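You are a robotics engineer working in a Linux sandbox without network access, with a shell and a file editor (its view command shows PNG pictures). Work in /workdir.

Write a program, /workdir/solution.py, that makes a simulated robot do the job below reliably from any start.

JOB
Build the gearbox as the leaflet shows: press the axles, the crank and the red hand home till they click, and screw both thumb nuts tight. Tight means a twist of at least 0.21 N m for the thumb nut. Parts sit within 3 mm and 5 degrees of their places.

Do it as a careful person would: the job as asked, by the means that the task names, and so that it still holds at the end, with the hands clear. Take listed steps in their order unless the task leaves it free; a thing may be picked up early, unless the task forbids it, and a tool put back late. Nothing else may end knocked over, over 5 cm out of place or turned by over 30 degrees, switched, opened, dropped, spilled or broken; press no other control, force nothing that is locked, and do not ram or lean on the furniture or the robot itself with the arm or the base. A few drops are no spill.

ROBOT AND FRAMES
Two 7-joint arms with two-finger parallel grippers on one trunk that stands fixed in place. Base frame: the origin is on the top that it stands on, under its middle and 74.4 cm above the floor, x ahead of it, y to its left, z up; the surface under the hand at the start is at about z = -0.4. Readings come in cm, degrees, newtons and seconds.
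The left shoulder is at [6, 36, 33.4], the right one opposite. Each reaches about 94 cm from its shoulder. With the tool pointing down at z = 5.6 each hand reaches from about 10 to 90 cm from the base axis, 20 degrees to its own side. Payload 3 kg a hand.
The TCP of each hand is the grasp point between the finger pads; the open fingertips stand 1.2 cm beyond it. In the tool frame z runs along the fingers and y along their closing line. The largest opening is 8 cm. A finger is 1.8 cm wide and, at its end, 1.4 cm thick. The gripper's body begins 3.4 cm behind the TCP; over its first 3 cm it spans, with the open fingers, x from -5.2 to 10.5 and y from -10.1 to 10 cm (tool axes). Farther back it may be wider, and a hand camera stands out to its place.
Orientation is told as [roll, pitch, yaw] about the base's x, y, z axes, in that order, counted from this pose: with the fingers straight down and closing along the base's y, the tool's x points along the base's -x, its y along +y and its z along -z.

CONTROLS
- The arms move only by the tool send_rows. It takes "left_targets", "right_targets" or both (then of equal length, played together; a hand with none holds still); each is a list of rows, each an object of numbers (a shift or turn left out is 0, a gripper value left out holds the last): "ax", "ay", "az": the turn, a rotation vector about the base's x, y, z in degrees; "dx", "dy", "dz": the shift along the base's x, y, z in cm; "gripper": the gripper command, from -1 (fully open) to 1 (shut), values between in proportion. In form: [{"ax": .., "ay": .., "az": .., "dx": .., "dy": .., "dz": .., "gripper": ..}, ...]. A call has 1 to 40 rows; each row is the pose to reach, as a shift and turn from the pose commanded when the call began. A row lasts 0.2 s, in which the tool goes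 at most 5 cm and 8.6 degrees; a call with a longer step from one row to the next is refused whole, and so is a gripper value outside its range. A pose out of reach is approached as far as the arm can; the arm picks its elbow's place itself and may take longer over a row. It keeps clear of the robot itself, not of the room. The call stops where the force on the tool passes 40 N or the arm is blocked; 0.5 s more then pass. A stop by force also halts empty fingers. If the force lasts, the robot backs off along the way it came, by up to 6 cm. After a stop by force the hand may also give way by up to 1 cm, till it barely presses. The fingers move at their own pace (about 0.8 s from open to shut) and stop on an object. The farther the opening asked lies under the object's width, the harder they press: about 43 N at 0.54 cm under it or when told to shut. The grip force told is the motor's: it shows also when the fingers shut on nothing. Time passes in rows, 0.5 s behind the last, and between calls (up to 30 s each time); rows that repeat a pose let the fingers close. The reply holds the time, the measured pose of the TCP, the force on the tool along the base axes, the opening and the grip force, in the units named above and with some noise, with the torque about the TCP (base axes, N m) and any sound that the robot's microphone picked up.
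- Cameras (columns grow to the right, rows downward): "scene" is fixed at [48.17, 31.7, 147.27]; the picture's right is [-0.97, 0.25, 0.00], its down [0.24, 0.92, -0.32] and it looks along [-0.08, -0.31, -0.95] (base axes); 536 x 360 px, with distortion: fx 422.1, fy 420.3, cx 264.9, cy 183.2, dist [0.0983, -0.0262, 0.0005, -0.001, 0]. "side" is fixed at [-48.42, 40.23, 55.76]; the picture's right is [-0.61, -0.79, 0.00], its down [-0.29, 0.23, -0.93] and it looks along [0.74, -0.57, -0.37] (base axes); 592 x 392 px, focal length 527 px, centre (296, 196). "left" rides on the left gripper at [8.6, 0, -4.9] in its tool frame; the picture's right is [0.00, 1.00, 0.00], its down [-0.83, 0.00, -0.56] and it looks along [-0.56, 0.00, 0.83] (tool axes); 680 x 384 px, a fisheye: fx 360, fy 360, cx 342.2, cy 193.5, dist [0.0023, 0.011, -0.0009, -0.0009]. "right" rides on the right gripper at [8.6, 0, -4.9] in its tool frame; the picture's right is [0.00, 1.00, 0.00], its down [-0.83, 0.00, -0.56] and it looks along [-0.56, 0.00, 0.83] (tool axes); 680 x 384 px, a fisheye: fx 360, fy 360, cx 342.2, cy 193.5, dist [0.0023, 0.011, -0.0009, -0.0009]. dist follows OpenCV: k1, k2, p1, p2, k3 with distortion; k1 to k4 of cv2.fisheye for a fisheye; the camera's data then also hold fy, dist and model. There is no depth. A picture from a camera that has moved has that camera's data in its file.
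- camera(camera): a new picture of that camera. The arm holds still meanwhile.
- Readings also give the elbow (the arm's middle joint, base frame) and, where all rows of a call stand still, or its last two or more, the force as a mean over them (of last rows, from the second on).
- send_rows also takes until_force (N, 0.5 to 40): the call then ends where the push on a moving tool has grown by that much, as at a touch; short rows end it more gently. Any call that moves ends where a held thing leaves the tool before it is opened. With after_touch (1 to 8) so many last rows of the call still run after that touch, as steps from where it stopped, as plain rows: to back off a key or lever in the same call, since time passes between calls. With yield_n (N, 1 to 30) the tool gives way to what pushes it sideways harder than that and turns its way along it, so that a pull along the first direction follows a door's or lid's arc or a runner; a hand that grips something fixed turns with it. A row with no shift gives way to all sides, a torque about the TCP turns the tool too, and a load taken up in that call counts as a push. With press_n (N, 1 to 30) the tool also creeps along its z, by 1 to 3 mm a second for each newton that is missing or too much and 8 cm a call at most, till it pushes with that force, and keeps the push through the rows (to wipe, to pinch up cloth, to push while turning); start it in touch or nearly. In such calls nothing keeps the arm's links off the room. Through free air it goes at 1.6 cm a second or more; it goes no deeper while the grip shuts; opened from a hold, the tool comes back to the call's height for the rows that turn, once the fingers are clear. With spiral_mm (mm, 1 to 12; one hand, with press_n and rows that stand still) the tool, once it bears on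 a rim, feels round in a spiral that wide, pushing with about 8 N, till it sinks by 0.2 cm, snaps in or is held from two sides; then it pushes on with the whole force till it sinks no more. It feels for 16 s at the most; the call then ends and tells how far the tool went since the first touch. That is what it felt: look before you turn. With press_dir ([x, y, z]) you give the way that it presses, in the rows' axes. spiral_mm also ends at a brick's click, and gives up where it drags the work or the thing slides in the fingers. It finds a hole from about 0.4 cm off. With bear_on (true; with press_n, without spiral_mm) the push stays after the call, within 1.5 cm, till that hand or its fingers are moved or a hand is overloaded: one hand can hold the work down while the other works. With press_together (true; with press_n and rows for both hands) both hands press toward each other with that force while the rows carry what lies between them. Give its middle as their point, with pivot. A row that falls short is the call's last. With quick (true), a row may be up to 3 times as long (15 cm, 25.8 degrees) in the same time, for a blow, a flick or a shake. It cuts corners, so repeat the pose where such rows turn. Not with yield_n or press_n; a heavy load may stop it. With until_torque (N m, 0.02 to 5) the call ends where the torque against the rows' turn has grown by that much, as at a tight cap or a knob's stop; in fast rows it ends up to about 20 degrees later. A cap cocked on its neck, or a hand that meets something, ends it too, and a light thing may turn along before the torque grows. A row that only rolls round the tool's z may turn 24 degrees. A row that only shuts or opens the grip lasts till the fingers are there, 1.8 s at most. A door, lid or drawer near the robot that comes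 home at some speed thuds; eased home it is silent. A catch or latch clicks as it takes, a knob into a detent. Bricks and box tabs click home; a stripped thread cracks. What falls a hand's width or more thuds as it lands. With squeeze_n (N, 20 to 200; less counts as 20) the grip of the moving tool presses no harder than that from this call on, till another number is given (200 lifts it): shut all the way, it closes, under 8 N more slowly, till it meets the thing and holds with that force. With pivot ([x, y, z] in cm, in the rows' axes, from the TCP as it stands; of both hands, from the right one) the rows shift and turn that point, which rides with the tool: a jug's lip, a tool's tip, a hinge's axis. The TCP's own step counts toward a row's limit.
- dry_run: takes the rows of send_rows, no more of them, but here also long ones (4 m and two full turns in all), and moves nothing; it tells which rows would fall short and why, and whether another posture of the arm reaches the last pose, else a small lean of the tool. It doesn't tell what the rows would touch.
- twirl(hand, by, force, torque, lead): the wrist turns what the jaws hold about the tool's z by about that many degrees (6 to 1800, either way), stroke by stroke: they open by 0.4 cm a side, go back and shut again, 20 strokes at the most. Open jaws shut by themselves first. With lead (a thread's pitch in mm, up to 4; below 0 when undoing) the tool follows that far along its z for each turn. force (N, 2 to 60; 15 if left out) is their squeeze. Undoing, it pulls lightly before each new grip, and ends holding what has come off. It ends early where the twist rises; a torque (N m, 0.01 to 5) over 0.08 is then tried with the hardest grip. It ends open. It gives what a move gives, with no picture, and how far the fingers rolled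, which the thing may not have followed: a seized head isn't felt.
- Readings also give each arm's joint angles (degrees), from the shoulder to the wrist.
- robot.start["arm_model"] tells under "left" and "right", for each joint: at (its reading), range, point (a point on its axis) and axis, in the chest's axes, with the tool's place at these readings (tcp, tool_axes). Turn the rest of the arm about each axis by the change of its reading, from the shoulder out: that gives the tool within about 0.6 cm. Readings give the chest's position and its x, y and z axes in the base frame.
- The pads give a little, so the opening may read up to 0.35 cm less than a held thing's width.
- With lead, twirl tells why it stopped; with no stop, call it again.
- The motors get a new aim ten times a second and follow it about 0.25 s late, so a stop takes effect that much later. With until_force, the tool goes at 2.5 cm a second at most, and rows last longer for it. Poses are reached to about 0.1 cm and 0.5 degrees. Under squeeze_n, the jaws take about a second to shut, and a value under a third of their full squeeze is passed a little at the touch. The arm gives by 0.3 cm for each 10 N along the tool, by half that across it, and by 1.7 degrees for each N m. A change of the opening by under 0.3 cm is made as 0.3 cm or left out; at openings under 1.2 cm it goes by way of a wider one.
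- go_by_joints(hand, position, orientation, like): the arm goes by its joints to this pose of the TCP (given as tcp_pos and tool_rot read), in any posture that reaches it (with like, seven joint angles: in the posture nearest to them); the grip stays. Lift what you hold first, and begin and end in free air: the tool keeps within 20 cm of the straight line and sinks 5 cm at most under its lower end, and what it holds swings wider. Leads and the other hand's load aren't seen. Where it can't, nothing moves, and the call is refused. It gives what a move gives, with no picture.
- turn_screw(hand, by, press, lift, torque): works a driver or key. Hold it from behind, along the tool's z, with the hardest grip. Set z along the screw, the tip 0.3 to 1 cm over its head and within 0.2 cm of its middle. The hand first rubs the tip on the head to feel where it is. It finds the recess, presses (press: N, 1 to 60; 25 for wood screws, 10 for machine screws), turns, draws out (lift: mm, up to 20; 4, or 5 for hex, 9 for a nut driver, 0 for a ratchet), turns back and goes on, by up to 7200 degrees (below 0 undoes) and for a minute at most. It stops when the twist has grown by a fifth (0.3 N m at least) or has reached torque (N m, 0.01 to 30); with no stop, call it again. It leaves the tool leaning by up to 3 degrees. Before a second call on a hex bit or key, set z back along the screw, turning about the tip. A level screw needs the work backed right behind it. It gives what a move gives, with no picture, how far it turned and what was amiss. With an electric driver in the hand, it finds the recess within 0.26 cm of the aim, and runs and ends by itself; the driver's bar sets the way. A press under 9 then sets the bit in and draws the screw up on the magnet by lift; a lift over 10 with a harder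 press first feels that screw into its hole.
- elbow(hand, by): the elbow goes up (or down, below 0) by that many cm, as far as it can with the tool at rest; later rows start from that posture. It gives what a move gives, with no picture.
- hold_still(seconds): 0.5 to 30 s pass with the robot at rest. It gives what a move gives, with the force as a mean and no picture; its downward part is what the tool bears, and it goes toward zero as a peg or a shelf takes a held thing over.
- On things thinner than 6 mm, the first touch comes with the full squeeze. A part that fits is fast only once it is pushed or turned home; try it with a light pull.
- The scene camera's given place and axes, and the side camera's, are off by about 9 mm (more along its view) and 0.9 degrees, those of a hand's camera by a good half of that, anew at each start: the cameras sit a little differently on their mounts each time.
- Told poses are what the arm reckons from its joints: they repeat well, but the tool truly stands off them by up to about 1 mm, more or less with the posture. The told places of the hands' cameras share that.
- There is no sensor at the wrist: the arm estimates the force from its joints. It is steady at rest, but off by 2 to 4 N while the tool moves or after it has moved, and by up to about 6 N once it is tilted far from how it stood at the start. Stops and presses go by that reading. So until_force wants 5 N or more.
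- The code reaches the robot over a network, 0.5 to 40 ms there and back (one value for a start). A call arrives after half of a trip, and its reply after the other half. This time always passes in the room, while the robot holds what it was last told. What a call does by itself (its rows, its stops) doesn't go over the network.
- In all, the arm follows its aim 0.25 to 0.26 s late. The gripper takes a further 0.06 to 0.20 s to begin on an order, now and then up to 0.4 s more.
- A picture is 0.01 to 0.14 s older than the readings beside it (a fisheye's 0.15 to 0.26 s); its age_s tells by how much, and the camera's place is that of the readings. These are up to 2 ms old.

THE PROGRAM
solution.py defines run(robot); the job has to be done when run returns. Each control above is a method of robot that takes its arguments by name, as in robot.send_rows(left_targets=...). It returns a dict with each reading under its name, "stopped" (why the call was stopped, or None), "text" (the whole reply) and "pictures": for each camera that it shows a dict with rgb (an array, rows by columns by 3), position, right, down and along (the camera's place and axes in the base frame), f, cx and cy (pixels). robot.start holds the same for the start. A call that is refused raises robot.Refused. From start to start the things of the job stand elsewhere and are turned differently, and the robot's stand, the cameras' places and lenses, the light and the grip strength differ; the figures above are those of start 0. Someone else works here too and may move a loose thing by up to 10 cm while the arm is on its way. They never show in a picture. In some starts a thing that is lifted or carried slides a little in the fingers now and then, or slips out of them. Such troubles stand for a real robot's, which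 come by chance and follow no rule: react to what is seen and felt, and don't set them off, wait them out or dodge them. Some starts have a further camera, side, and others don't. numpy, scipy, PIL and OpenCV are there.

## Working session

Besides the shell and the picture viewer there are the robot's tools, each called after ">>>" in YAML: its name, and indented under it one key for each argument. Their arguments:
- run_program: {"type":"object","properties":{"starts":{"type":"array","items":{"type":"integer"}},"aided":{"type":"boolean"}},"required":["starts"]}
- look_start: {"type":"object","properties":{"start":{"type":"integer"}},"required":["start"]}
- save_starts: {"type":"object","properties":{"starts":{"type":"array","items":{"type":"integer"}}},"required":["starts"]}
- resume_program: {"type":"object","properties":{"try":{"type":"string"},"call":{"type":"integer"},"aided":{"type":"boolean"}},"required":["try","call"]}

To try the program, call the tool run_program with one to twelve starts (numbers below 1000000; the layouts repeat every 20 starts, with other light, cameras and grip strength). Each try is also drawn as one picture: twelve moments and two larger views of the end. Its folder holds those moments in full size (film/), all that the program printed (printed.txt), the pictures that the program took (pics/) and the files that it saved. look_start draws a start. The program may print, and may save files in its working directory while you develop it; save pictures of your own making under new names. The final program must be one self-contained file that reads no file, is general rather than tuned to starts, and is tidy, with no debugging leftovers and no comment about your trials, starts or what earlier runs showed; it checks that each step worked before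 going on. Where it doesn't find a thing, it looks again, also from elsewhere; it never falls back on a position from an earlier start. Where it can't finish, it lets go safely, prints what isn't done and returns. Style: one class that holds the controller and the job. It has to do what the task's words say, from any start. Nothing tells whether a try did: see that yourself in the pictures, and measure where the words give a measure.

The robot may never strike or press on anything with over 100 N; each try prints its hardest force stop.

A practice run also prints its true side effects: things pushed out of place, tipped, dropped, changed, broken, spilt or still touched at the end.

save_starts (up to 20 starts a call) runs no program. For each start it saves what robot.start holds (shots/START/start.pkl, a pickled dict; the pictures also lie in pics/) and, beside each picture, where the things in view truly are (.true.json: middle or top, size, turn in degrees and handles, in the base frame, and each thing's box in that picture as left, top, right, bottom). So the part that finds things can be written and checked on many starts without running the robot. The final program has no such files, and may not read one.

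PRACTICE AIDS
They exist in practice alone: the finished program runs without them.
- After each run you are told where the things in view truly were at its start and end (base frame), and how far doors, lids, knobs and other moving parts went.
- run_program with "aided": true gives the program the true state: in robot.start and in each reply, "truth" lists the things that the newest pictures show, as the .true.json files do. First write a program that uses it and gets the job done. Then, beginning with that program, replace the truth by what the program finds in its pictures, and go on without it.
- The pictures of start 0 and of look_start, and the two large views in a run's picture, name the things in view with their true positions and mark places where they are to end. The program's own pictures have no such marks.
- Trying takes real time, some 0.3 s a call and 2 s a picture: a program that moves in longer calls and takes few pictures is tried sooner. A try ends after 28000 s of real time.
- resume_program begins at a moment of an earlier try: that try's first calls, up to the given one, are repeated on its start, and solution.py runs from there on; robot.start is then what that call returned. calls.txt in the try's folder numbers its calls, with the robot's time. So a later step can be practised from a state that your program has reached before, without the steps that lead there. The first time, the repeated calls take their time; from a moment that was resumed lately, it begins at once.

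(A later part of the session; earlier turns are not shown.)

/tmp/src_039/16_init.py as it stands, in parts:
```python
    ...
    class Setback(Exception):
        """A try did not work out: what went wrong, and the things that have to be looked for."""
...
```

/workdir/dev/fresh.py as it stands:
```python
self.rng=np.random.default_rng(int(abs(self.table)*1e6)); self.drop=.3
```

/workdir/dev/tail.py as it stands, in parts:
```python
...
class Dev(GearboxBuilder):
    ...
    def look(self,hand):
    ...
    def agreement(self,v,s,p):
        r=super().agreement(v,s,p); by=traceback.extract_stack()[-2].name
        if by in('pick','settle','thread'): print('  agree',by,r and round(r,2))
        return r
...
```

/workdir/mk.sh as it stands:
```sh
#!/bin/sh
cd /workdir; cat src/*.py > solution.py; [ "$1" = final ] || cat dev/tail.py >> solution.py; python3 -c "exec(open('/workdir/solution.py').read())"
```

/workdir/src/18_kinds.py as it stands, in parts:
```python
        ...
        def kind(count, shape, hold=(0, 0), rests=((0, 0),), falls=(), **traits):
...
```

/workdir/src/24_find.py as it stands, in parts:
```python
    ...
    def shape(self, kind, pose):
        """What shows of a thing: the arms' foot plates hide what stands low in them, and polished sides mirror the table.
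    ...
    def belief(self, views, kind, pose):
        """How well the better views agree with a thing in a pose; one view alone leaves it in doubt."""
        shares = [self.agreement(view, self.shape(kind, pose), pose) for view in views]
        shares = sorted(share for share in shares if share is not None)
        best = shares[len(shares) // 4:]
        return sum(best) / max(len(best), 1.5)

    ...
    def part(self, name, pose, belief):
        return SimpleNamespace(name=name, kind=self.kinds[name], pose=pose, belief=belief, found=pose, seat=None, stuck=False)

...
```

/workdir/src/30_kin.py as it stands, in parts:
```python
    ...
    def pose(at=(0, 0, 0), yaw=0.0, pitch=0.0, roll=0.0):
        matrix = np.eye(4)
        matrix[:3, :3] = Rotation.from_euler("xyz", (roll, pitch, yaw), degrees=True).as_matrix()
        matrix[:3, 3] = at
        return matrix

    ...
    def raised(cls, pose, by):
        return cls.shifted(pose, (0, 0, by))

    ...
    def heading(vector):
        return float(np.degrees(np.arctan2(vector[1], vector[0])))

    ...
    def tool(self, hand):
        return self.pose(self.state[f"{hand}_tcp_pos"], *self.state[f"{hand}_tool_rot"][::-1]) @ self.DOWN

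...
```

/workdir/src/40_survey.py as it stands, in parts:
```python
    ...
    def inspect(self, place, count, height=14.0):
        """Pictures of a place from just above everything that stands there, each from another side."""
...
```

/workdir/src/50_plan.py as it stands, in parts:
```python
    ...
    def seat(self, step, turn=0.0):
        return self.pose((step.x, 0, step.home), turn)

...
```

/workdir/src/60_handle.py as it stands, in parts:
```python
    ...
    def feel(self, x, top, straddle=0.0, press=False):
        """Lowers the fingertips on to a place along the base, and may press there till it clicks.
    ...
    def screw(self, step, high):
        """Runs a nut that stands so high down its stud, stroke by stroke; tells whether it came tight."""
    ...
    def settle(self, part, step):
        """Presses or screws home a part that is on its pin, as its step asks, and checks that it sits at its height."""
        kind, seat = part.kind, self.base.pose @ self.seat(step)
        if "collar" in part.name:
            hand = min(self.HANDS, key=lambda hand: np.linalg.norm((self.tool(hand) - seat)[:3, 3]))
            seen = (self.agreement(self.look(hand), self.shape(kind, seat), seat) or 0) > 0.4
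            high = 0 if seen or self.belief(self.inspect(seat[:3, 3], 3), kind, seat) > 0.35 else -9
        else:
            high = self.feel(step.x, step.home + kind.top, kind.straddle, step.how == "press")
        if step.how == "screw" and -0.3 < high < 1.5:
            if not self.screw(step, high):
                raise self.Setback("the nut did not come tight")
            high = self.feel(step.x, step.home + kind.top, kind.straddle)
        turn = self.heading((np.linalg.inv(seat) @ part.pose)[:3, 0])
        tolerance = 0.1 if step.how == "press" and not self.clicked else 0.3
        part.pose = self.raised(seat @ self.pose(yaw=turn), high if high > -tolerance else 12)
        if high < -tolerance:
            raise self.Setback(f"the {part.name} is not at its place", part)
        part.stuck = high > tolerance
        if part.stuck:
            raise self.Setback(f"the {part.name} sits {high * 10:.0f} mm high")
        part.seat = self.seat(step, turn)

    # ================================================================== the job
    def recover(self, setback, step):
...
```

```bash
cd /workdir && cat src/50_plan.py dev/tail.py; ls runs/040_start3; tail -5 runs/040_start3/printed.txt
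```

```text
    # ================================================================== choosing how to take a part
    def way_to(self, tool, lift=3.0):
        """The way by which the tool comes down to a pose, and leaves it."""
        above = self.raised(tool, lift)
        return [self.shifted(above, -4 * tool[:3, 2]), above, tool]

    def holds(self, part):
        """Ways to close the fingers on a part: its pose once held, the pads' place and heading, its width there."""
        def hold(at, yaw, width, cost=0.0, swivel=0):
            place = self.apply(pose, at)
            return SimpleNamespace(pose=self.pose(place, swivel) @ self.shifted(pose, -place), place=place, yaw=yaw + swivel,
                                   width=width, span=width + abs(swivel) / 19, cost=cost + abs(swivel) / 25)

        kind = part.kind
        for pose in (part.pose, part.pose @ self.pose((0, 0, kind.height), roll=180))[:kind.ends]:
            facing = self.heading(pose[:3, 2])
            if kind.ends == 2 and pose[2, 2] < -0.5:
                continue
            if abs(pose[2, 2]) > 0.995 or part.name == "bridge":
                for shift, skew in product(kind.shifts, kind.skews):
                    yield hold((shift, 0, kind.grip), self.heading(pose[:3, 0]) + skew, kind.width, abs(shift) / 6)
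            elif part.name == "crank" or pose[2, 2] < -0.5:
                line = self.toward(facing + 90) @ pose[:3, :3]
                across = kind.corners @ line
                yield hold(line * (across.min() + across.max()) / 2 + (0, 0, 1.45), facing, np.ptp(across))
            else:
                for swivel in (0, 25, -25, 50, -50) if kind.top > 3 else (0,):
                    yield hold((0, 0, kind.grip + 0.3), facing, kind.width, 0, swivel)
                    if part.name == "axle":
                        yield hold((0, 0, 4.2), facing, kind.width, 0.7, swivel)
            ends = [(0, kind.top)] + [(3.33, kind.height)] * (part.name == "crank")
            for (x, length), swivel in product(ends, (0, 30, -30)) if abs(pose[2, 2]) < 0.2 else ():
                yield hold((x, 0, length / 2), facing + 90, length, length / 8, swivel)

    def grasps(self, part, tilt, play=0.0):
        """The holds of a part as options for the tool, which leans about the fingers' closing line.

        A tool that leans far may also stay back a little and hold the part with the tips of its pads.
        """
        heights = self.apply(part.pose, part.kind.corners)[:, 2]
        floor = max(heights.min(), self.table)
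        lift = max([3 + 1.5 * bool(self.holders_of(part.pose))]
                   + [self.table + step.entry + 1 - floor for step in self.steps if self.on_pin(part.pose, step)])
        for hold, turn, back in product(self.holds(part), (0, 180), (0, 0.4, 0.7) if tilt > 45 else (0,)):
            tool = self.pose(hold.place + back * self.toward(hold.yaw + turn), hold.yaw + turn, tilt) @ self.DOWN
            corner = 0.85 * abs(tool[2, 2]) + 0.9 * abs(tool[2, 0])
            body = (self.PALM[:, 3] - (self.PALM[:, :3] - (0, 0, self.PAD)) @ tool[2, :3]).max()
            tool[2, 3] = max(tool[2, 3] + (corner - 0.85 - back) * (hold.pose[2, 2] > 0.995),
                             floor + 0.05 + corner, self.table + 0.1 + body)
            if tool[2, 3] - corner + back < heights.max() - 0.45 and hold.span < 7.6:
                tool = self.shifted(tool, -self.PAD * tool[:3, 2])
                yield SimpleNamespace(part=part, pose=hold.pose, held=np.linalg.inv(tool) @ hold.pose, width=hold.width,
                                      tilt=tilt, way=self.way_to(tool, lift), opening=min(hold.span + play, 8),
                                      cost=hold.cost + (tilt / 36) ** 2 + 2 * back)

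    def pickups(self, hand, part, tilt, blocks):
        """The stations at which a hand can take a part; of a round one that stands, only the best."""
        alike = part.kind.turns == 1 and abs(part.pose[2, 2]) > 0.995
        for play in (1.8, 0.7):
            found = list(islice(self.stations(hand, self.grasps(part, tilt, play), blocks), 1 if alike else None))
            if found:
                break
        return found

    def seat(self, step, turn=0.0):
        return self.pose((step.x, 0, step.home), turn)

    def on_pin(self, pose, step):
        """Whether a part in some pose is, at any depth, on the pin or in the hole of a step."""
        pose = np.linalg.inv(self.base.pose) @ pose
        return pose[2, 2] > 0.95 and self.apart(pose[:3, 3], (step.x, 0)) < 1.15 and pose[2, 3] < step.entry - 0.1

    def approach(self, step, held, turn):
        """Tool poses for a step: over its hole or pin, at its mouth, and as far down as the hand may follow."""
        home = self.base.pose @ self.seat(step, turn) @ np.linalg.inv(held)
        mouth = self.raised(home, step.entry - step.home)
        return [self.raised(mouth, 3), mouth, self.raised(home, max(self.table + step.entry - 2.9 - home[2, 3], 0))]

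    def deliveries(self, hand, step, held, blocks):
        """Yields the stations at which a hand that holds a part so can do a step, the best first."""
        kind = self.kinds[step.name]
        turns = {1: range(0, 360, 15), 2: (0, 180)}.get(kind.turns, (0,)) if self.rightable(held) else ()
        return self.stations(hand, [SimpleNamespace(way=self.approach(step, held, turn), opening=kind.width + 1,
                                                    turn=turn, cost=max(0.6 + held[2, 2], 0)) for turn in turns], blocks)

    @staticmethod
    def rightable(held):
        """Whether leaning the tool brings a part that is held so upright."""
        return held[2, 2] < -0.05 and abs(held[1, 2]) < 0.2

    def free_spots(self, part, hands, blocks):
        """Yields bare places of the table, some way apart; first the roomy ones near the part and in easy reach."""
        spots = np.array(list(product(range(4, 70, 2), range(-84, 85, 2), [self.table])))
        room = np.min([self.block_gaps(spots, blocks), self.margin[self.cells(spots)] - 6, np.hypot(*spots.T[:2]) - 16,
                       cv2.distanceTransform(self.wood, cv2.DIST_L2, 5)[self.cells(spots)]], 0) - part.kind.width / 2
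        strain = np.max([np.abs(np.hypot(*(spots - self.shoulder[hand]).T[:2]) - 52) for hand in hands], 0)
        cost = np.linalg.norm(spots - part.pose[:3, 3], axis=1) - 8 * np.minimum(room, 6) + 5 * np.maximum(strain - 16, 0)
        cost[(room < 2) | (strain > 28)] = np.inf
        while cost.min() < np.inf:
            spot = spots[cost.argmin()]
            cost[np.linalg.norm(spots - spot, axis=1) < 5] = np.inf
            yield spot

    def setdowns(self, pickup, held, taker):
        """Yields stations at which a held part can be put down for a hand to take it anew: upright, or else lying."""
        part, kind = pickup.part, pickup.part.kind
        blocks, outline = self.blocks(part, True), self.balls(kind)[:, :3]
        pitches = {np.degrees(np.arctan2(held[0, 2], -held[2, 2])).clip(-41, 66), pickup.tilt, -24, -35, 50, 56}
        leans = {pitch: np.degrees(np.arccos((self.pose(pitch=pitch) @ self.DOWN @ held)[2, 2].clip(-1, 1))) for pitch in pitches}
        standing = {pitch: lean / 40 for pitch, lean in leans.items() if lean < kind.sway}
        lying = {pitch: 3 + (lean - 90) ** 2 / 800 for pitch, lean in leans.items()
                 if abs(lean - 90) < 36 and (pitch == pickup.tilt or abs(held[1, 2]) < 0.2)}
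        for costs, hand, tilt in (standing, taker.hand, taker.tilt), (lying, taker.hand, -20), (lying, pickup.hand, -20):
            for spot in islice(self.free_spots(part, (pickup.hand, hand), blocks), 40 * bool(costs)):
                options = []
                for pitch, turn in product(costs, range(0, 360, 30)):
                    tool = self.pose(yaw=self.heading(pickup.way[-1][:3, 1]) + turn, pitch=pitch) @ self.DOWN
                    foot = self.apply(tool @ held, kind.corners)[:, 2].min()
                    tool[:3, 3] = (*(spot - (tool @ held)[:3, 3])[:2], self.table + 0.1 - foot)
                    under = self.apply(tool @ held, outline) * (1, 1, 0)
                    if self.block_gaps(under, blocks).min() > 2 and self.wood[self.cells(under)].all():
                        options.append(SimpleNamespace(way=self.way_to(tool), opening=min(pickup.width + 1.2, 8),
                                                       cost=costs[pitch]))
                for station in islice(self.stations(pickup.hand, options, blocks), 1 + 3 * (kind.turns > 1)):
                    station.pose = station.way[-1] @ held
                    if costs is standing:
                        station.pose = self.pose((*station.pose[:2, 3], self.table), self.heading(station.pose[:3, 0]))
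                    onward = self.pickups(hand, self.part(part.name, station.pose, 1), tilt, blocks)
                    if any(self.rightable(each.held) for each in onward):
                        yield station

    def takers(self, step, blocks):
        """For each hand that can do a step with a part taken upright, the easiest lean of its tool."""
        model = self.part(step.name, self.pose((0, 0, self.table)), 1)
        for hand in self.HANDS:
            best = SimpleNamespace(cost=np.inf)
            for tilt in self.TILTS:
                for grasp in islice(self.grasps(model, tilt), 1 if model.kind.turns == 1 else None):
                    for delivery in islice(self.deliveries(hand, step, grasp.held, blocks), int(grasp.cost < best.cost)):
                        if grasp.cost + 1.5 * delivery.cost < best.cost:
                            best = SimpleNamespace(hand=hand, tilt=tilt, cost=grasp.cost + 1.5 * delivery.cost)
            if best.cost < np.inf:
                yield best

    def plan(self, step, parts):
        """The best pickup of one of some parts for a step, and the taker for whom to put it down first, if any."""
        least, best, pickups = np.inf, None, []
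        for part in parts:
            blocks = self.blocks(part)
            for tilt, hand in product(self.TILTS + (-10, -24) * bool(part.pose[2, 2] < 0.95), self.HANDS):
                for pickup in self.pickups(hand, part, tilt, blocks) if (tilt / 36) ** 2 + 0.2 < least else ():
                    pickups.append(pickup)
                    for delivery in islice(self.deliveries(hand, step, pickup.held, blocks), 1):
                        cost = pickup.cost + 1.5 * delivery.cost + 4 * (pickup.pose[2, 2] < 0.995 and part.kind.sway > 0)
                        if cost < least and pickup.width == part.kind.width:
                            least, best = cost, (pickup, None)
        takers = list(self.takers(step, self.blocks(parts[0]))) if least > 1.5 else []
        for pickup, taker in sorted(product(pickups, takers), key=lambda pair: (
                not self.rightable(pair[0].held), pair[0].cost + pair[1].cost)):
            cost = 1.2 + pickup.cost + taker.cost
            if cost + 0.3 + 3 * (not self.rightable(pickup.held)) < least:
                for setdown in islice(self.setdowns(pickup, pickup.held, taker), 1):
                    if cost + setdown.cost < least:
                        least, best = cost + setdown.cost, (pickup, taker)
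        if not best:
            raise self.Setback(f"no hand gets at the {step.name}", parts[0])
        return best


# ---- development tail
import time, pickle, traceback
np.set_printoptions(suppress=True, linewidth=200, precision=2)
TN={'gearbox base':'base','short brass collar':'short collar','medium brass collar':'medium collar','tall brass collar':'tall collar','input pinion':'pinion','output gear':'green gear','pillar sleeve':'sleeve','wooden bridge':'bridge','scale ring':'ring','steel axle':'axle','thumb nut':'nut','indicator hand':'red hand','crank':'crank'}
class Dev(GearboxBuilder):
    fuse=None; todrop=0; drop=0; n=0; cur=None; skip=(); early=True
    def __init__(self,robot):
        self.log=[]; self.t0=time.time(); self.keys=set(robot.start)-{'heard'}; self.states={}
        if 'arm_model' not in robot.start: robot.start['arm_model']=pickle.load(open('/workdir/runs/%s/log.pkl'%open('/workdir/dev/resume.txt').read().split()[0],'rb'))[0]['arm_model']
        if 'time' not in robot.start: robot.start.update(robot.hold_still(seconds=.5))
        super().__init__(robot)
    def call(self,control,**a):
        if self.load and self.fuse is not None:
            self.fuse-=1
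            if self.fuse<0 or control=='hold_still':
                self.fuse=None; h=self.load.hand; print('  DROP',self.cur.name,self.tool(h)[:3,3].round())
                for v in (1-min(self.opening(h)+1.2,8)/4,1): self.robot.send_rows(**{h+'_targets':[{'gripper':v}]}); self.n+=1
        self.n+=1; old=self.state
        h=a.get('hand') or ('left' if 'left_targets' in a else 'right')
        try: super().call(control,**a)
        except self.robot.Refused as e:
            self.n-=1; print(f'    #{self.n} REFUSED',control,e); raise
        finally:
          r=self.state
          if control!='hold_still' and r is not old or r.get('heard'):
            o={k:v for k,v in a.items() if not k.endswith('targets') and k not in('hand','position','orientation','like')}
            x={k:v for k,v in r.items() if k not in self.keys and 'mean' not in k and k!='truth' and 'allow' not in k and 'so far' not in k and 'stopped' not in k}
            print(f'    #{self.n}',h[0],control[:4],o or '',np.array(r[h+'_tcp_pos']),np.array(r[h+'_tool_rot']),'F',np.array(r[h+'_ft_force']),'Tz',r[h+'_wrist_torque'][2],'op',r[h+'_opening'],r[h+'_finger_force'],(r['stopped'] or '').split(';')[0].split(': ')[-1][:70],x or '')
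    def free_turn(self,*a):
        self.n+=1; k=super().free_turn(*a); print('  free turn',k*8); return k
    def look(self,hand):
        self.call('hold_still',seconds=0.7); r=self.robot.camera(camera=hand); self.n+=1; p=r['pictures'][hand]
        self.log.append(dict(n=self.n,hand=hand,tool=self.tool(hand),opening=self.opening(hand),truth=r.get('truth'),seating=dict(self.seating),table=self.table,cur=self.cur and self.cur.name,
            by=traceback.extract_stack()[-2].name+'<'+traceback.extract_stack()[-4].name,held=self.load and self.load.held,
            parts=[(q.name,q.pose.copy(),q.seat) for q in self.parts],joints={h:self.joints(h) for h in self.HANDS},pic={k:v for k,v in p.items() if k!='rgb'}))
        T=[t for t in r.get('truth') or [] if self.cur and (TN.get(t['name'])==self.cur.name or t['name']=='double gear' and self.cur.name==('white gear' if t['size'][2]>4 else 'blue gear') or t['name'] not in TN and t['name']!='double gear' and self.cur.name.split()[-1] in t['name'])]
        T=sorted(T,key=lambda t:self.apart(t['centre'],self.tool(hand)[:3,3]))[:1]
        print(f'    #{self.n} look',*[(t['centre'],t.get('yaw'),t.get('tilt'),t.get('foot_top_z')) for t in T])
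        return self.view(hand,p,self.tool(hand),self.opening(hand))
    def survey(self):
        if self.state['time']>1:
            run,n,*m=open('/workdir/dev/resume.txt').read().split()
            st=pickle.loads(pickle.load(open(f'/workdir/runs/{run}/states.pkl','rb'))[int(n)]); k=st.pop('index'); vars(self).update(st); self.n=int((m or [n])[0]); self.skip=set(range(k)); self.early=False
            for p in self.parts: p.kind=self.kinds[p.name]
            exec(open('/workdir/dev/patch.py').read(),dict(globals(),self=self)); return
        super().survey()
        exec(open('/workdir/dev/fresh.py').read(),dict(globals(),self=self))
        print('table',round(self.table,3))
        for p in self.parts: print('part',p.name,p.pose[:3,3],round(p.belief,2))
    def persist(self,action,step):
        k=[s is step for s in self.steps].index(True)
        if k in self.skip or action==self.make_room and not self.early: return
        if action==self.attempt:
            self.todrop=self.drop and self.rng.random()<self.drop
            self.states[self.n]=pickle.dumps(dict({k:getattr(self,k) for k in 'parts base seating table wood margin free walls tints backward'.split()},index=k))
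            print('STEP',k,'#',self.n,step.name,step.x,'t',self.state['time'],'real',round(time.time()-self.t0),'base',self.base.pose[:3,3],round(self.heading(self.base.pose[:3,0]),2),flush=True)
        super().persist(action,step)
    def pick(self,p):
        self.cur=p.part; was=p.part.pose[:3,3].copy(); print('  pick',p.part.name,p.hand,was,'tilt',p.tilt,'w',round(p.width,1),'cost',round(p.cost,2),p.joints.round())
        if self.todrop: self.todrop=0; self.fuse=int(self.rng.integers(1,6))
        super().pick(p); print('  picked: op',self.load.width,'held',self.load.held[:3,3])
    def put_down(self,s):
        p=self.load.part; super().put_down(s); print('  put down',p.name,p.pose[:3,3],round(p.pose[2,2],2))
    def feel(self,x,top,*a,**k):
        r=super().feel(x,top,*a,**k); print('  feel',x,round(top,2),'->',round(r,3)); return r
    def agreement(self,v,s,p):
        r=super().agreement(v,s,p); by=traceback.extract_stack()[-2].name
        if by in('pick','settle','thread'): print('  agree',by,r and round(r,2))
        return r
    def sight_base(self,hand):
        was=self.base.pose.copy(); super().sight_base(hand); d=self.difference(self.base.pose,was)[[0,1,5]]
        if np.abs(d[:2]).max()>.15: print('  base moved',d)
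    def support(self,*a):
        r=super().support(*a); print('  support' if r<.55 else '    #%d support'%self.n,round(r,2)); return r
    def locate(self,part,*a):
        was=part.pose[:3,3].copy(); super().locate(part,*a); print('  located',part.name,was,'->',part.pose[:3,3],'up',round(part.pose[2,2],2),'belief',round(part.belief,2))
def run(robot):
    g=Dev(robot)
    try: g.build()
    except Exception: print(traceback.format_exc())
    pickle.dump(({k:v for k,v in robot.start.items() if k!='pictures'},g.log),open('log.pkl','wb'))
    pickle.dump(g.states,open('states.pkl','wb'))
    print('END t',g.state['time'],'real',round(time.time()-g.t0)); print(' '*3000)
calls.txt
dry.pkl
film
film.png
log.pkl
pics
printed.txt
solution.py
states.pkl
The gearbox is built.
    #102 l go_b  [43.59 32.78 45.36] [ 0.1 22.4 -5.1] F [ 0.4  0.2 -0.5] Tz -0.18 op 8.0 0.0  
    #103 l go_b  [25.53 52.4  69.29] [ 0.  10.1 40.1] F [ 0.9 -0.9 -0.2] Tz -0.16 op 8.0 0.1  
END t 149.3 real 185
                                                                                                                                                                                                                                                                                                                                                                                                                                                                                                                                                                                                                                                                                                                                                                                                                                                                                                                                                                                                                                                                                                                                                                                                                                                                                                                                                                                                                                                                  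                                                                                                                                                                                                                                                                                                                                                                                                                                                                                                                                                                                                                                                                                                                                                                                                                                                                                                                                                                                                                                                                                                                                                                                                                                                                                                                                                                                                                                                                                                                                                                                                                                                      
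```

```bash
cd /workdir && cat dev/ed.py && python3 - <<'E'
import sys; sys.path.insert(0,'dev')
from ed import *
s=open('src/60_handle.py').read()
old=s[s.index('        kind, seat = part.kind, self.base.pose @ self.seat(step)\n        if "collar"'):s.index('    # ================================================================== the job')]
new='''        kind, seat, pressed, high = part.kind, self.base.pose @ self.seat(step), step.how == "press", 0
        if "collar" in part.name:
            hand = min(self.HANDS, key=lambda hand: np.linalg.norm((self.tool(hand) - seat)[:3, 3]))
            seen = (self.agreement(self.look(hand), self.shape(kind, seat), seat) or 0) > 0.4
            high = 0 if seen or self.belief(self.inspect(seat[:3, 3], 3), kind, seat) > 0.35 else -9
        elif not (pressed and self.clicked):
            high = self.feel(step.x, step.home + kind.top, kind.straddle, pressed)
            high = 0 if pressed and self.clicked else high
        if step.how == "screw" and -0.3 < high < 1.5:
            if not self.screw(step, high):
                raise self.Setback("the nut did not come tight")
            high = self.feel(step.x, step.home + kind.top, kind.straddle)
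        turn, tolerance = self.heading((np.linalg.inv(seat) @ part.pose)[:3, 0]), 0.1 if pressed else 0.3
        part.pose = self.raised(seat @ self.pose(yaw=turn), high if high > -tolerance else 12)
        part.stuck = high > tolerance or high < -tolerance and pressed
        if high < -tolerance:
            raise self.Setback(f"the {part.name} is not at its place", part)
        if high > tolerance:
            raise self.Setback(f"the {part.name} sits {high * 10:.0f} mm high")
        part.seat = self.seat(step, turn)

'''
open('src/60_handle.py','w').write(s.replace(old,new))
E
./mk.sh; grep -h "heard" runs/039_*/printed.txt | sed "s/.*{'heard'/heard/" | sort | uniq -c; for r in runs/039_*; do echo $r $(grep -c "snap" $r/printed.txt); done
```

```text
def sub(f,a,b):
    s=open(f).read(); assert a in s,(f,a); open(f,'w').write(s.replace(a,b))
def between(f,a,b,new):
    s=open(f).read(); i=s.index(a); j=s.index(b,i) if b else len(s); open(f,'w').write(s[:i]+new+s[j:])
     47 heard: 'snap'}
      2 heard: 'thud'}
runs/039_start10 6
runs/039_start16 4
runs/039_start18 3
runs/039_start21 4
runs/039_start23 6
runs/039_start24 6
runs/039_start25 6
runs/039_start35 6
runs/039_start36 4
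runs/039_start41 2
```

>>> run_program:
  starts: [16,21,18,41,2,5,6,12,13,15]
  aided: true

```text
start 16: the program ran to its end; ended at 681 s after 377 calls; force stops 0; side effects: none; picture: runs/041_start16/film.png
truly, at the start (base frame, cm): gearbox base middle [29.3, 1.0, 4.6], turned -94.0 degrees; short brass collar middle [12.2, -18.6, -0.3], turned -27.0 degrees; short brass collar middle [15.9, -3.3, -0.3], turned -143.0 degrees; medium brass collar middle [14.4, -28.5, 0.2], turned -51.0 degrees; tall brass collar middle [21.2, -1.0, 0.8], turned -160.0 degrees; input pinion middle [45.7, -7.9, 2.6], turned 31.0 degrees; double gear middle [3.7, -20.4, 1.3], turned 85.0 degrees; double gear middle [53.9, 43.1, 0.8], turned 19.0 degrees; output gear middle [54.0, -21.9, 1.8], turned -151.0 degrees; pillar sleeve middle [52.2, 13.3, 1.8], turned 143.0 degrees; pillar sleeve middle [14.7, 5.3, 1.8], turned -95.0 degrees; wooden bridge middle [38.7, 3.5, -0.3], turned -93.0 degrees; scale ring middle [41.5, -25.0, -0.4], turned 72.0 degrees; steel axle middle [24.6, 38.2, 3.5], turned -171.0 degrees; steel axle middle [25.2, 34.2, 3.5], turned -171.0 degrees; steel axle middle [25.9, 30.3, 3.5], turned -171.0 degrees
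truly, at the end (base frame, cm): gearbox base middle [29.3, 1.0, 4.6], turned -94.0 degrees; short brass collar middle [12.2, -18.6, -0.3], turned -27.0 degrees; short brass collar middle [15.9, -3.3, -0.3], turned -143.0 degrees; medium brass collar middle [14.4, -28.5, 0.2], turned -51.0 degrees; tall brass collar middle [21.2, -1.0, 0.8], turned -160.0 degrees; input pinion middle [45.7, -7.9, 2.6], turned 31.0 degrees; double gear middle [3.7, -20.4, 1.3], turned 85.0 degrees; double gear middle [53.9, 43.1, 0.8], turned 19.0 degrees; output gear middle [54.0, -21.9, 1.8], turned -151.0 degrees; pillar sleeve middle [52.2, 13.3, 1.8], turned 143.0 degrees; pillar sleeve middle [14.7, 5.3, 1.8], turned -95.0 degrees; wooden bridge middle [41.6, 8.7, -0.3], turned -92.0 degrees; scale ring middle [41.5, -25.0, -0.4], turned 72.0 degrees; steel axle middle [24.6, 38.2, 3.5], turned -171.0 degrees; steel axle middle [25.2, 34.2, 3.5], turned -171.0 degrees; steel axle middle [36.0, 18.2, 2.9], turned 139.0 degrees

start 21: the program ran to its end; ended at 3063 s after 1552 calls; force stops 2, the hardest at 68 N; side effects: none; picture: runs/041_start21/film.png
truly, at the start (base frame, cm): gearbox base middle [28.7, 2.8, 4.6], turned -94.0 degrees; short brass collar middle [19.1, -37.2, -0.3], turned 37.0 degrees; short brass collar middle [43.3, -41.7, -0.3], turned 104.0 degrees; medium brass collar middle [34.7, -24.3, 0.2], turned 151.0 degrees; tall brass collar middle [16.5, -26.2, 0.8], turned -176.0 degrees; input pinion middle [35.0, 28.5, 2.6], turned 165.0 degrees; double gear middle [12.8, -6.9, 1.3], turned 70.0 degrees; double gear middle [36.4, 47.5, 0.8], turned 23.0 degrees; output gear middle [42.9, -25.6, 1.8], turned -87.0 degrees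; pillar sleeve middle [47.4, 5.0, 1.9], turned 85.0 degrees; pillar sleeve middle [10.8, -15.6, 1.9], turned 174.0 degrees; wooden bridge middle [40.5, -3.5, -0.3], turned -93.0 degrees; scale ring middle [29.0, -37.5, -0.4], turned 2.0 degrees; steel axle middle [24.6, 37.6, 3.5], turned -167.0 degrees; steel axle middle [25.5, 33.7, 3.5], turned -167.0 degrees; steel axle middle [26.4, 29.8, 3.5], turned -167.0 degrees
truly, at the end (base frame, cm): gearbox base middle [28.8, 2.7, 4.6], turned -95.0 degrees; input pinion middle [29.4, 10.8, 5.6], turned 117.0 degrees; double gear middle [29.0, 5.4, 4.3], turned 55.0 degrees; double gear middle [28.5, 0.0, 4.9], turned -51.0 degrees; output gear middle [28.1, -5.4, 7.0], turned -72.0 degrees; pillar sleeve middle [29.9, 17.1, 3.9], turned 81.0 degrees; pillar sleeve middle [27.6, -11.8, 3.9], turned 96.0 degrees; wooden bridge middle [28.8, 2.6, 7.0], turned -95.0 degrees; scale ring middle [28.1, -5.5, 8.0], turned 73.0 degrees; steel axle middle [28.1, -5.5, 3.7], turned -95.0 degrees; thumb nut middle [27.6, -11.8, 8.3], turned -85.0 degrees; thumb nut middle [29.9, 17.1, 8.3], turned -111.0 degrees; crank middle [12.3, 24.7, 0.1], turned -2.0 degrees; indicator hand middle [51.0, -20.7, 0.0], turned 14.0 degrees

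start 18: the program ran to its end; ended at 1379 s after 957 calls; force stops 0; side effects: none; picture: runs/041_start18/film.png
truly, at the start (base frame, cm): gearbox base middle [28.2, -10.3, 5.3], turned -87.0 degrees; short brass collar middle [19.6, -26.9, 0.4], turned 50.0 degrees; short brass collar middle [39.5, -34.4, 0.4], turned -10.0 degrees; medium brass collar middle [19.1, -55.1, 1.0], turned 98.0 degrees; tall brass collar middle [28.6, -36.4, 1.5], turned 38.0 degrees; input pinion middle [46.6, 4.6, 3.4], turned 110.0 degrees; double gear middle [60.1, -26.7, 2.1], turned 35.0 degrees; double gear middle [11.4, 22.1, 1.5], turned 31.0 degrees; output gear middle [11.2, -15.5, 2.6], turned -5.0 degrees; pillar sleeve middle [16.7, 5.3, 2.6], turned -157.0 degrees; pillar sleeve middle [44.6, -10.6, 2.6], turned 45.0 degrees; wooden bridge middle [37.3, -5.7, 0.4], turned -88.0 degrees; scale ring middle [30.8, -50.4, 0.4], turned -69.0 degrees; steel axle middle [23.4, 25.1, 4.3], turned -177.0 degrees; steel axle middle [23.6, 21.1, 4.3], turned -177.0 degrees; steel axle middle [23.8, 17.1, 4.3], turned -177.0 degrees
truly, at the end (base frame, cm): gearbox base middle [28.2, -10.3, 5.3], turned -87.0 degrees; short brass collar middle [27.7, -2.1, 2.4], turned 7.0 degrees; short brass collar middle [43.8, -19.9, 0.4], turned 128.0 degrees; medium brass collar middle [19.1, -55.1, 1.0], turned 98.0 degrees; tall brass collar middle [28.6, -36.4, 1.5], turned 38.0 degrees; input pinion middle [46.6, 4.6, 3.4], turned 110.0 degrees; double gear middle [60.1, -26.7, 2.1], turned 35.0 degrees; double gear middle [11.4, 22.1, 1.5], turned 31.0 degrees; output gear middle [11.2, -15.5, 2.6], turned -5.0 degrees; pillar sleeve middle [16.7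, 5.3, 2.6], turned -157.0 degrees; pillar sleeve middle [44.6, -10.6, 2.6], turned 45.0 degrees; wooden bridge middle [46.1, -4.1, 0.4], turned -58.0 degrees; scale ring middle [30.8, -50.4, 0.4], turned -69.0 degrees; steel axle middle [28.4, -18.6, 4.5], turned -104.0 degrees; steel axle middle [28.3, -13.0, 4.5], turned 110.0 degrees; steel axle middle [28.1, -7.5, 4.5], turned 153.0 degrees

start 41: the program ran to its end; ended at 2557 s after 1471 calls; force stops 0; side effects: none; picture: runs/041_start41/film.png
truly, at the start (base frame, cm): gearbox base middle [27.7, 32.7, 5.3], turned -94.0 degrees; short brass collar middle [18.1, -7.3, 0.4], turned 37.0 degrees; short brass collar middle [42.3, -11.7, 0.4], turned 104.0 degrees; medium brass collar middle [33.7, 5.7, 0.9], turned 151.0 degrees; tall brass collar middle [15.4, 3.7, 1.5], turned -176.0 degrees; input pinion middle [34.0, 58.4, 3.3], turned 165.0 degrees; double gear middle [11.7, 23.1, 2.0], turned 70.0 degrees; double gear middle [35.3, 77.5, 1.5], turned 23.0 degrees; output gear middle [41.9, 4.4, 2.5], turned -87.0 degrees; pillar sleeve middle [46.3, 35.0, 2.5], turned 85.0 degrees; pillar sleeve middle [9.8, 14.4, 2.5], turned 174.0 degrees; wooden bridge middle [39.5, 26.5, 0.4], turned -93.0 degrees; scale ring middle [28.0, -7.5, 0.3], turned 2.0 degrees; steel axle middle [23.6, 67.6, 4.2], turned -167.0 degrees; steel axle middle [24.5, 63.7, 4.2], turned -167.0 degrees; steel axle middle [25.4, 59.8, 4.2], turned -167.0 degrees
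truly, at the end (base frame, cm): gearbox base middle [27.7, 32.8, 5.3], turned -94.0 degrees; medium brass collar middle [27.5, 30.1, 2.9], turned 152.0 degrees; tall brass collar middle [27.1, 24.6, 3.5], turned -126.0 degrees; input pinion middle [28.3, 41.0, 6.3], turned 116.0 degrees; double gear middle [27.9, 35.5, 5.0], turned 86.0 degrees; double gear middle [27.5, 30.1, 5.6], turned -34.0 degrees; output gear middle [27.1, 24.7, 7.7], turned 54.0 degrees; pillar sleeve middle [28.8, 47.2, 4.5], turned 153.0 degrees; pillar sleeve middle [26.6, 18.3, 4.5], turned -139.0 degrees; wooden bridge middle [27.7, 32.8, 7.7], turned -94.0 degrees; scale ring middle [27.1, 24.6, 8.7], turned 103.0 degrees; steel axle middle [28.3, 40.9, 4.4], turned 129.0 degrees; steel axle middle [27.1, 24.6, 4.4], turned -137.0 degrees; steel axle middle [27.9, 35.5, 4.4], turned 147.0 degrees; steel axle middle [27.5, 30.1, 4.4], turned 146.0 degrees; thumb nut middle [26.6, 18.3, 9.0], turned 166.0 degrees

start 2: the program ran to its end; ended at 2451 s after 1342 calls; force stops 1, the hardest at 40 N; side effects: none; picture: runs/041_start2/film.png
truly, at the start (base frame, cm): gearbox base middle [26.7, -31.2, 5.0], turned -109.0 degrees; short brass collar middle [44.2, -45.8, 0.1], turned 85.0 degrees; short brass collar middle [59.0, -52.9, 0.1], turned 158.0 degrees; medium brass collar middle [45.0, -41.4, 0.6], turned 14.0 degrees; tall brass collar middle [32.8, -62.7, 1.2], turned -60.0 degrees; input pinion middle [26.9, -0.8, 3.0], turned 46.0 degrees; double gear middle [18.7, -63.2, 1.7], turned 48.0 degrees; double gear middle [47.4, 5.2, 1.2], turned 88.0 degrees; output gear middle [38.6, -76.9, 2.2], turned -134.0 degrees; pillar sleeve middle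 [52.7, -34.0, 2.2], turned -114.0 degrees; pillar sleeve middle [46.6, -56.4, 2.2], turned 135.0 degrees; wooden bridge middle [42.8, -21.9, 0.1], turned -91.0 degrees; scale ring middle [34.9, -54.0, 0.0], turned 145.0 degrees; steel axle middle [17.5, 1.5, 3.9], turned -176.0 degrees; steel axle middle [17.8, -2.5, 3.9], turned -176.0 degrees; steel axle middle [18.0, -6.5, 3.9], turned -176.0 degrees
truly, at the end (base frame, cm): gearbox base middle [26.7, -31.2, 5.0], turned -109.0 degrees; medium brass collar middle [25.8, -33.8, 2.6], turned 28.0 degrees; tall brass collar middle [24.0, -39.0, 3.2], turned -44.0 degrees; input pinion middle [29.5, -23.5, 6.0], turned -64.0 degrees; double gear middle [27.6, -28.7, 4.7], turned 136.0 degrees; double gear middle [25.8, -33.8, 5.3], turned 145.0 degrees; output gear middle [24.0, -39.0, 7.4], turned -71.0 degrees; pillar sleeve middle [21.9, -44.9, 4.2], turned 87.0 degrees; pillar sleeve middle [31.6, -17.6, 4.2], turned -153.0 degrees; wooden bridge middle [26.7, -31.3, 7.4], turned -110.0 degrees; scale ring middle [24.0, -39.0, 8.4], turned -161.0 degrees; thumb nut middle [21.9, -44.9, 8.7], turned 28.0 degrees; thumb nut middle [31.5, -17.6, 8.7], turned -19.0 degrees; crank middle [29.0, -24.9, 9.9], turned -109.0 degrees; indicator hand middle [23.8, -39.6, 9.8], turned -110.0 degrees

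start 5: the program ran to its end; ended at 1941 s after 1140 calls; force stops 0; side effects: none; picture: runs/041_start5/film.png
truly, at the start (base frame, cm): gearbox base middle [32.2, 21.3, 4.8], turned -97.0 degrees; short brass collar middle [33.5, -16.3, -0.1], turned 73.0 degrees; short brass collar middle [20.8, 26.0, -0.1], turned 25.0 degrees; medium brass collar middle [59.3, 7.0, 0.4], turned -9.0 degrees; tall brass collar middle [9.4, 20.1, 1.0], turned -91.0 degrees; input pinion middle [30.8, 70.8, 2.8], turned -78.0 degrees; double gear middle [29.7, -2.3, 1.5], turned -81.0 degrees; double gear middle [38.7, 60.5, 1.0], turned -52.0 degrees; output gear middle [10.4, -10.5, 2.0], turned -178.0 degrees; pillar sleeve middle [51.1, 57.9, 2.1], turned -26.0 degrees; pillar sleeve middle [21.5, -15.4, 2.1], turned -165.0 degrees; wooden bridge middle [45.5, 23.5, -0.1], turned -94.0 degrees; scale ring middle [47.0, -11.0, -0.2], turned 14.0 degrees; steel axle middle [14.2, 64.5, 3.7], turned -146.0 degrees; steel axle middle [16.4, 61.2, 3.7], turned -146.0 degrees; steel axle middle [18.6, 57.9, 3.7], turned -146.0 degrees
truly, at the end (base frame, cm): gearbox base middle [32.2, 21.3, 4.8], turned -97.0 degrees; short brass collar middle [33.3, 29.5, 1.9], turned 118.0 degrees; short brass collar middle [32.6, 24.1, 1.9], turned 96.0 degrees; medium brass collar middle [31.9, 18.6, 2.4], turned 11.0 degrees; tall brass collar middle [31.1, 13.2, 3.0], turned -171.0 degrees; input pinion middle [33.3, 29.5, 5.8], turned -150.0 degrees; double gear middle [32.5, 24.1, 4.5], turned -28.0 degrees; double gear middle [31.9, 18.6, 5.1], turned -129.0 degrees; output gear middle [31.2, 13.3, 7.2], turned -53.0 degrees; pillar sleeve middle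 [34.1, 35.7, 4.1], turned -57.0 degrees; pillar sleeve middle [30.4, 6.9, 4.1], turned 178.0 degrees; wooden bridge middle [32.2, 21.4, 7.2], turned -98.0 degrees; scale ring middle [31.2, 13.3, 8.2], turned 70.0 degrees; steel axle middle [31.2, 13.3, 3.9], turned 160.0 degrees; steel axle middle [31.9, 18.6, 3.9], turned 171.0 degrees; steel axle middle [32.6, 24.0, 3.9], turned -174.0 degrees

start 6: the program ran to its end; ended at 2196 s after 1290 calls; force stops 0; side effects: none; picture: runs/041_start6/film.png
truly, at the start (base frame, cm): gearbox base middle [19.6, 12.1, 5.4], turned -118.0 degrees; short brass collar middle [38.1, -25.6, 0.5], turned -90.0 degrees; short brass collar middle [42.9, -19.9, 0.5], turned 76.0 degrees; medium brass collar middle [38.0, 10.9, 1.0], turned 25.0 degrees; tall brass collar middle [49.2, -30.2, 1.6], turned 88.0 degrees; input pinion middle [55.2, 49.9, 3.4], turned 165.0 degrees; double gear middle [8.1, -19.8, 2.1], turned 163.0 degrees; double gear middle [33.9, 65.1, 1.6], turned -68.0 degrees; output gear middle [41.5, -12.9, 2.6], turned -102.0 degrees; pillar sleeve middle [56.2, 59.0, 2.6], turned -168.0 degrees; pillar sleeve middle [36.7, -3.7, 2.6], turned 35.0 degrees; wooden bridge middle [44.8, 20.8, 0.5], turned -93.0 degrees; scale ring middle [53.1, -14.5, 0.4], turned 15.0 degrees; steel axle middle [30.1, 48.1, 4.3], turned 160.0 degrees; steel axle middle [28.8, 44.4, 4.3], turned 160.0 degrees; steel axle middle [27.4, 40.6, 4.3], turned 160.0 degrees
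truly, at the end (base frame, cm): gearbox base middle [19.6, 12.0, 5.4], turned -119.0 degrees; medium brass collar middle [18.2, 9.6, 3.0], turned 15.0 degrees; tall brass collar middle [15.7, 4.9, 3.6], turned -148.0 degrees; input pinion middle [23.5, 19.2, 6.4], turned -75.0 degrees; double gear middle [20.8, 14.4, 5.1], turned 23.0 degrees; double gear middle [18.2, 9.7, 5.7], turned -101.0 degrees; output gear middle [15.6, 4.9, 7.8], turned -66.0 degrees; pillar sleeve middle [26.5, 24.8, 4.6], turned 141.0 degrees; pillar sleeve middle [12.6, -0.7, 4.6], turned 82.0 degrees; wooden bridge middle [19.5, 12.1, 7.8], turned -119.0 degrees; scale ring middle [15.6, 4.9, 8.8], turned 52.0 degrees; steel axle middle [23.5, 19.2, 4.5], turned 90.0 degrees; steel axle middle [20.9, 14.4, 4.5], turned 76.0 degrees; steel axle middle [18.2, 9.7, 4.5], turned -166.0 degrees; steel axle middle [15.6, 4.9, 4.6], turned -27.0 degrees; thumb nut middle [12.6, -0.7, 9.1], turned -58.0 degrees

start 12: the program ran to its end; ended at 668 s after 367 calls; force stops 0; side effects: none; picture: runs/041_start12/film.png
truly, at the start (base frame, cm): gearbox base middle [31.9, 24.2, 4.5], turned -95.0 degrees; short brass collar middle [21.3, 24.3, -0.4], turned 175.0 degrees; short brass collar middle [39.7, 20.4, -0.4], turned -72.0 degrees; medium brass collar middle [20.2, 15.0, 0.1], turned 175.0 degrees; tall brass collar middle [60.0, -5.1, 0.7], turned 31.0 degrees; input pinion middle [7.2, 49.1, 2.5], turned 171.0 degrees; double gear middle [19.6, -14.5, 1.2], turned 69.0 degrees; double gear middle [47.9, 67.8, 0.7], turned -73.0 degrees; output gear middle [6.6, 11.5, 1.7], turned -86.0 degrees; pillar sleeve middle [33.2, 53.2, 1.8], turned 60.0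 degrees; pillar sleeve middle [16.7, 27.3, 1.8], turned 103.0 degrees; wooden bridge middle [46.5, 15.3, -0.4], turned 76.0 degrees; scale ring middle [46.1, -11.8, -0.5], turned 14.0 degrees; steel axle middle [28.0, 61.2, 3.4], turned 177.0 degrees; steel axle middle [27.8, 57.2, 3.4], turned 177.0 degrees; steel axle middle [27.5, 53.2, 3.4], turned 177.0 degrees
truly, at the end (base frame, cm): gearbox base middle [31.9, 24.2, 4.5], turned -95.0 degrees; short brass collar middle [33.9, 0.1, -0.4], turned 148.0 degrees; short brass collar middle [39.7, 20.4, -0.4], turned -72.0 degrees; medium brass collar middle [20.2, 15.0, 0.1], turned 175.0 degrees; tall brass collar middle [60.0, -5.1, 0.7], turned 31.0 degrees; input pinion middle [7.2, 49.1, 2.5], turned 171.0 degrees; double gear middle [19.6, -14.5, 1.2], turned 69.0 degrees; double gear middle [47.9, 67.8, 0.7], turned -73.0 degrees; output gear middle [6.6, 11.5, 1.7], turned -86.0 degrees; pillar sleeve middle [33.2, 53.2, 1.8], turned 60.0 degrees; pillar sleeve middle [16.7, 27.3, 1.8], turned 103.0 degrees; wooden bridge middle [46.5, 15.3, -0.4], turned 76.0 degrees; scale ring middle [46.1, -11.8, -0.5], turned 14.0 degrees; steel axle middle [34.3, 35.4, 1.5], turned 165.0 degrees; steel axle middle [32.6, 32.4, 3.7], turned 111.0 degrees; steel axle middle [28.5, 54.0, 5.6], turned 176.0 degrees

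start 13: the program ran to its end; ended at 536 s after 281 calls; force stops 0; side effects: none; picture: runs/041_start13/film.png
truly, at the start (base frame, cm): gearbox base middle [19.3, 5.7, 5.2], turned 97.0 degrees; short brass collar middle [42.8, -21.9, 0.3], turned -38.0 degrees; short brass collar middle [48.4, -6.3, 0.3], turned -172.0 degrees; medium brass collar middle [15.6, -26.5, 0.9], turned -122.0 degrees; tall brass collar middle [27.0, -15.3, 1.4], turned -112.0 degrees; input pinion middle [36.5, 40.4, 3.3], turned 78.0 degrees; double gear middle [55.1, -30.5, 2.0], turned 124.0 degrees; double gear middle [57.6, 53.5, 1.4], turned 1.0 degrees; output gear middle [35.0, -18.3, 2.5], turned 7.0 degrees; pillar sleeve middle [23.2, 28.4, 2.5], turned 61.0 degrees; pillar sleeve middle [26.2, -26.0, 2.5], turned 173.0 degrees; wooden bridge middle [41.3, 10.3, 0.3], turned -88.0 degrees; scale ring middle [32.2, 11.7, 0.3], turned -52.0 degrees; steel axle middle [26.3, 49.9, 4.2], turned -173.0 degrees; steel axle middle [26.8, 45.9, 4.2], turned -173.0 degrees; steel axle middle [27.3, 41.9, 4.2], turned -173.0 degrees
truly, at the end (base frame, cm): gearbox base middle [19.3, 5.7, 5.2], turned 97.0 degrees; short brass collar middle [42.8, -21.9, 0.3], turned -38.0 degrees; short brass collar middle [48.4, -6.3, 0.3], turned -172.0 degrees; medium brass collar middle [15.6, -26.5, 0.9], turned -122.0 degrees; tall brass collar middle [27.0, -15.3, 1.4], turned -112.0 degrees; input pinion middle [36.5, 40.4, 3.3], turned 78.0 degrees; double gear middle [55.1, -30.5, 2.0], turned 124.0 degrees; double gear middle [57.6, 53.5, 1.4], turned 1.0 degrees; output gear middle [35.0, -18.3, 2.5], turned 7.0 degrees; pillar sleeve middle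 [23.2, 28.4, 2.5], turned 61.0 degrees; pillar sleeve middle [26.2, -26.0, 2.5], turned 173.0 degrees; wooden bridge middle [41.3, 10.3, 0.3], turned -88.0 degrees; scale ring middle [32.2, 11.7, 0.3], turned -52.0 degrees; steel axle middle [20.3, -2.5, 4.4], turned 99.0 degrees; steel axle middle [28.8, 46.7, 6.4], turned -173.0 degrees; steel axle middle [27.3, 41.9, 4.2], turned -173.0 degrees

start 15: the program ran to its end; ended at 519 s after 267 calls; force stops 0; side effects: none; picture: runs/041_start15/film.png
truly, at the start (base frame, cm): gearbox base middle [25.8, 13.6, 4.6], turned -88.0 degrees; short brass collar middle [0.8, -9.7, -0.3], turned 82.0 degrees; short brass collar middle [26.3, -6.4, -0.3], turned -142.0 degrees; medium brass collar middle [24.1, -31.1, 0.2], turned 84.0 degrees; tall brass collar middle [42.2, -22.6, 0.8], turned 115.0 degrees; input pinion middle [13.0, 21.0, 2.6], turned 158.0 degrees; double gear middle [52.0, -12.2, 1.3], turned 134.0 degrees; double gear middle [17.9, 58.5, 0.8], turned -102.0 degrees; output gear middle [10.7, 3.3, 1.8], turned 20.0 degrees; pillar sleeve middle [45.3, 10.0, 1.8], turned -12.0 degrees; pillar sleeve middle [20.3, -6.5, 1.8], turned -127.0 degrees; wooden bridge middle [39.4, 13.3, -0.3], turned -86.0 degrees; scale ring middle [27.2, -21.1, -0.4], turned -61.0 degrees; steel axle middle [22.3, 46.7, 3.5], turned -178.0 degrees; steel axle middle [22.5, 42.7, 3.5], turned -178.0 degrees; steel axle middle [22.7, 38.7, 3.5], turned -178.0 degrees
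truly, at the end (base frame, cm): gearbox base middle [25.8, 13.6, 4.6], turned -88.0 degrees; short brass collar middle [0.8, -9.7, -0.3], turned 82.0 degrees; short brass collar middle [26.3, -6.4, -0.3], turned -142.0 degrees; medium brass collar middle [24.1, -31.1, 0.2], turned 84.0 degrees; tall brass collar middle [42.2, -22.6, 0.8], turned 115.0 degrees; input pinion middle [13.0, 21.0, 2.6], turned 158.0 degrees; double gear middle [52.0, -12.2, 1.3], turned 134.0 degrees; double gear middle [17.9, 58.5, 0.8], turned -102.0 degrees; output gear middle [10.7, 3.3, 1.8], turned 20.0 degrees; pillar sleeve middle [45.3, 10.0, 1.8], turned -12.0 degrees; pillar sleeve middle [20.3, -6.5, 1.8], turned -127.0 degrees; wooden bridge middle [39.4, 13.3, -0.3], turned -86.0 degrees; scale ring middle [27.2, -21.1, -0.4], turned -61.0 degrees; steel axle middle [22.3, 46.7, 3.5], turned 165.0 degrees; steel axle middle [22.5, 42.7, 3.5], turned -178.0 degrees; steel axle middle [22.7, 38.7, 3.5], turned -178.0 degrees
```

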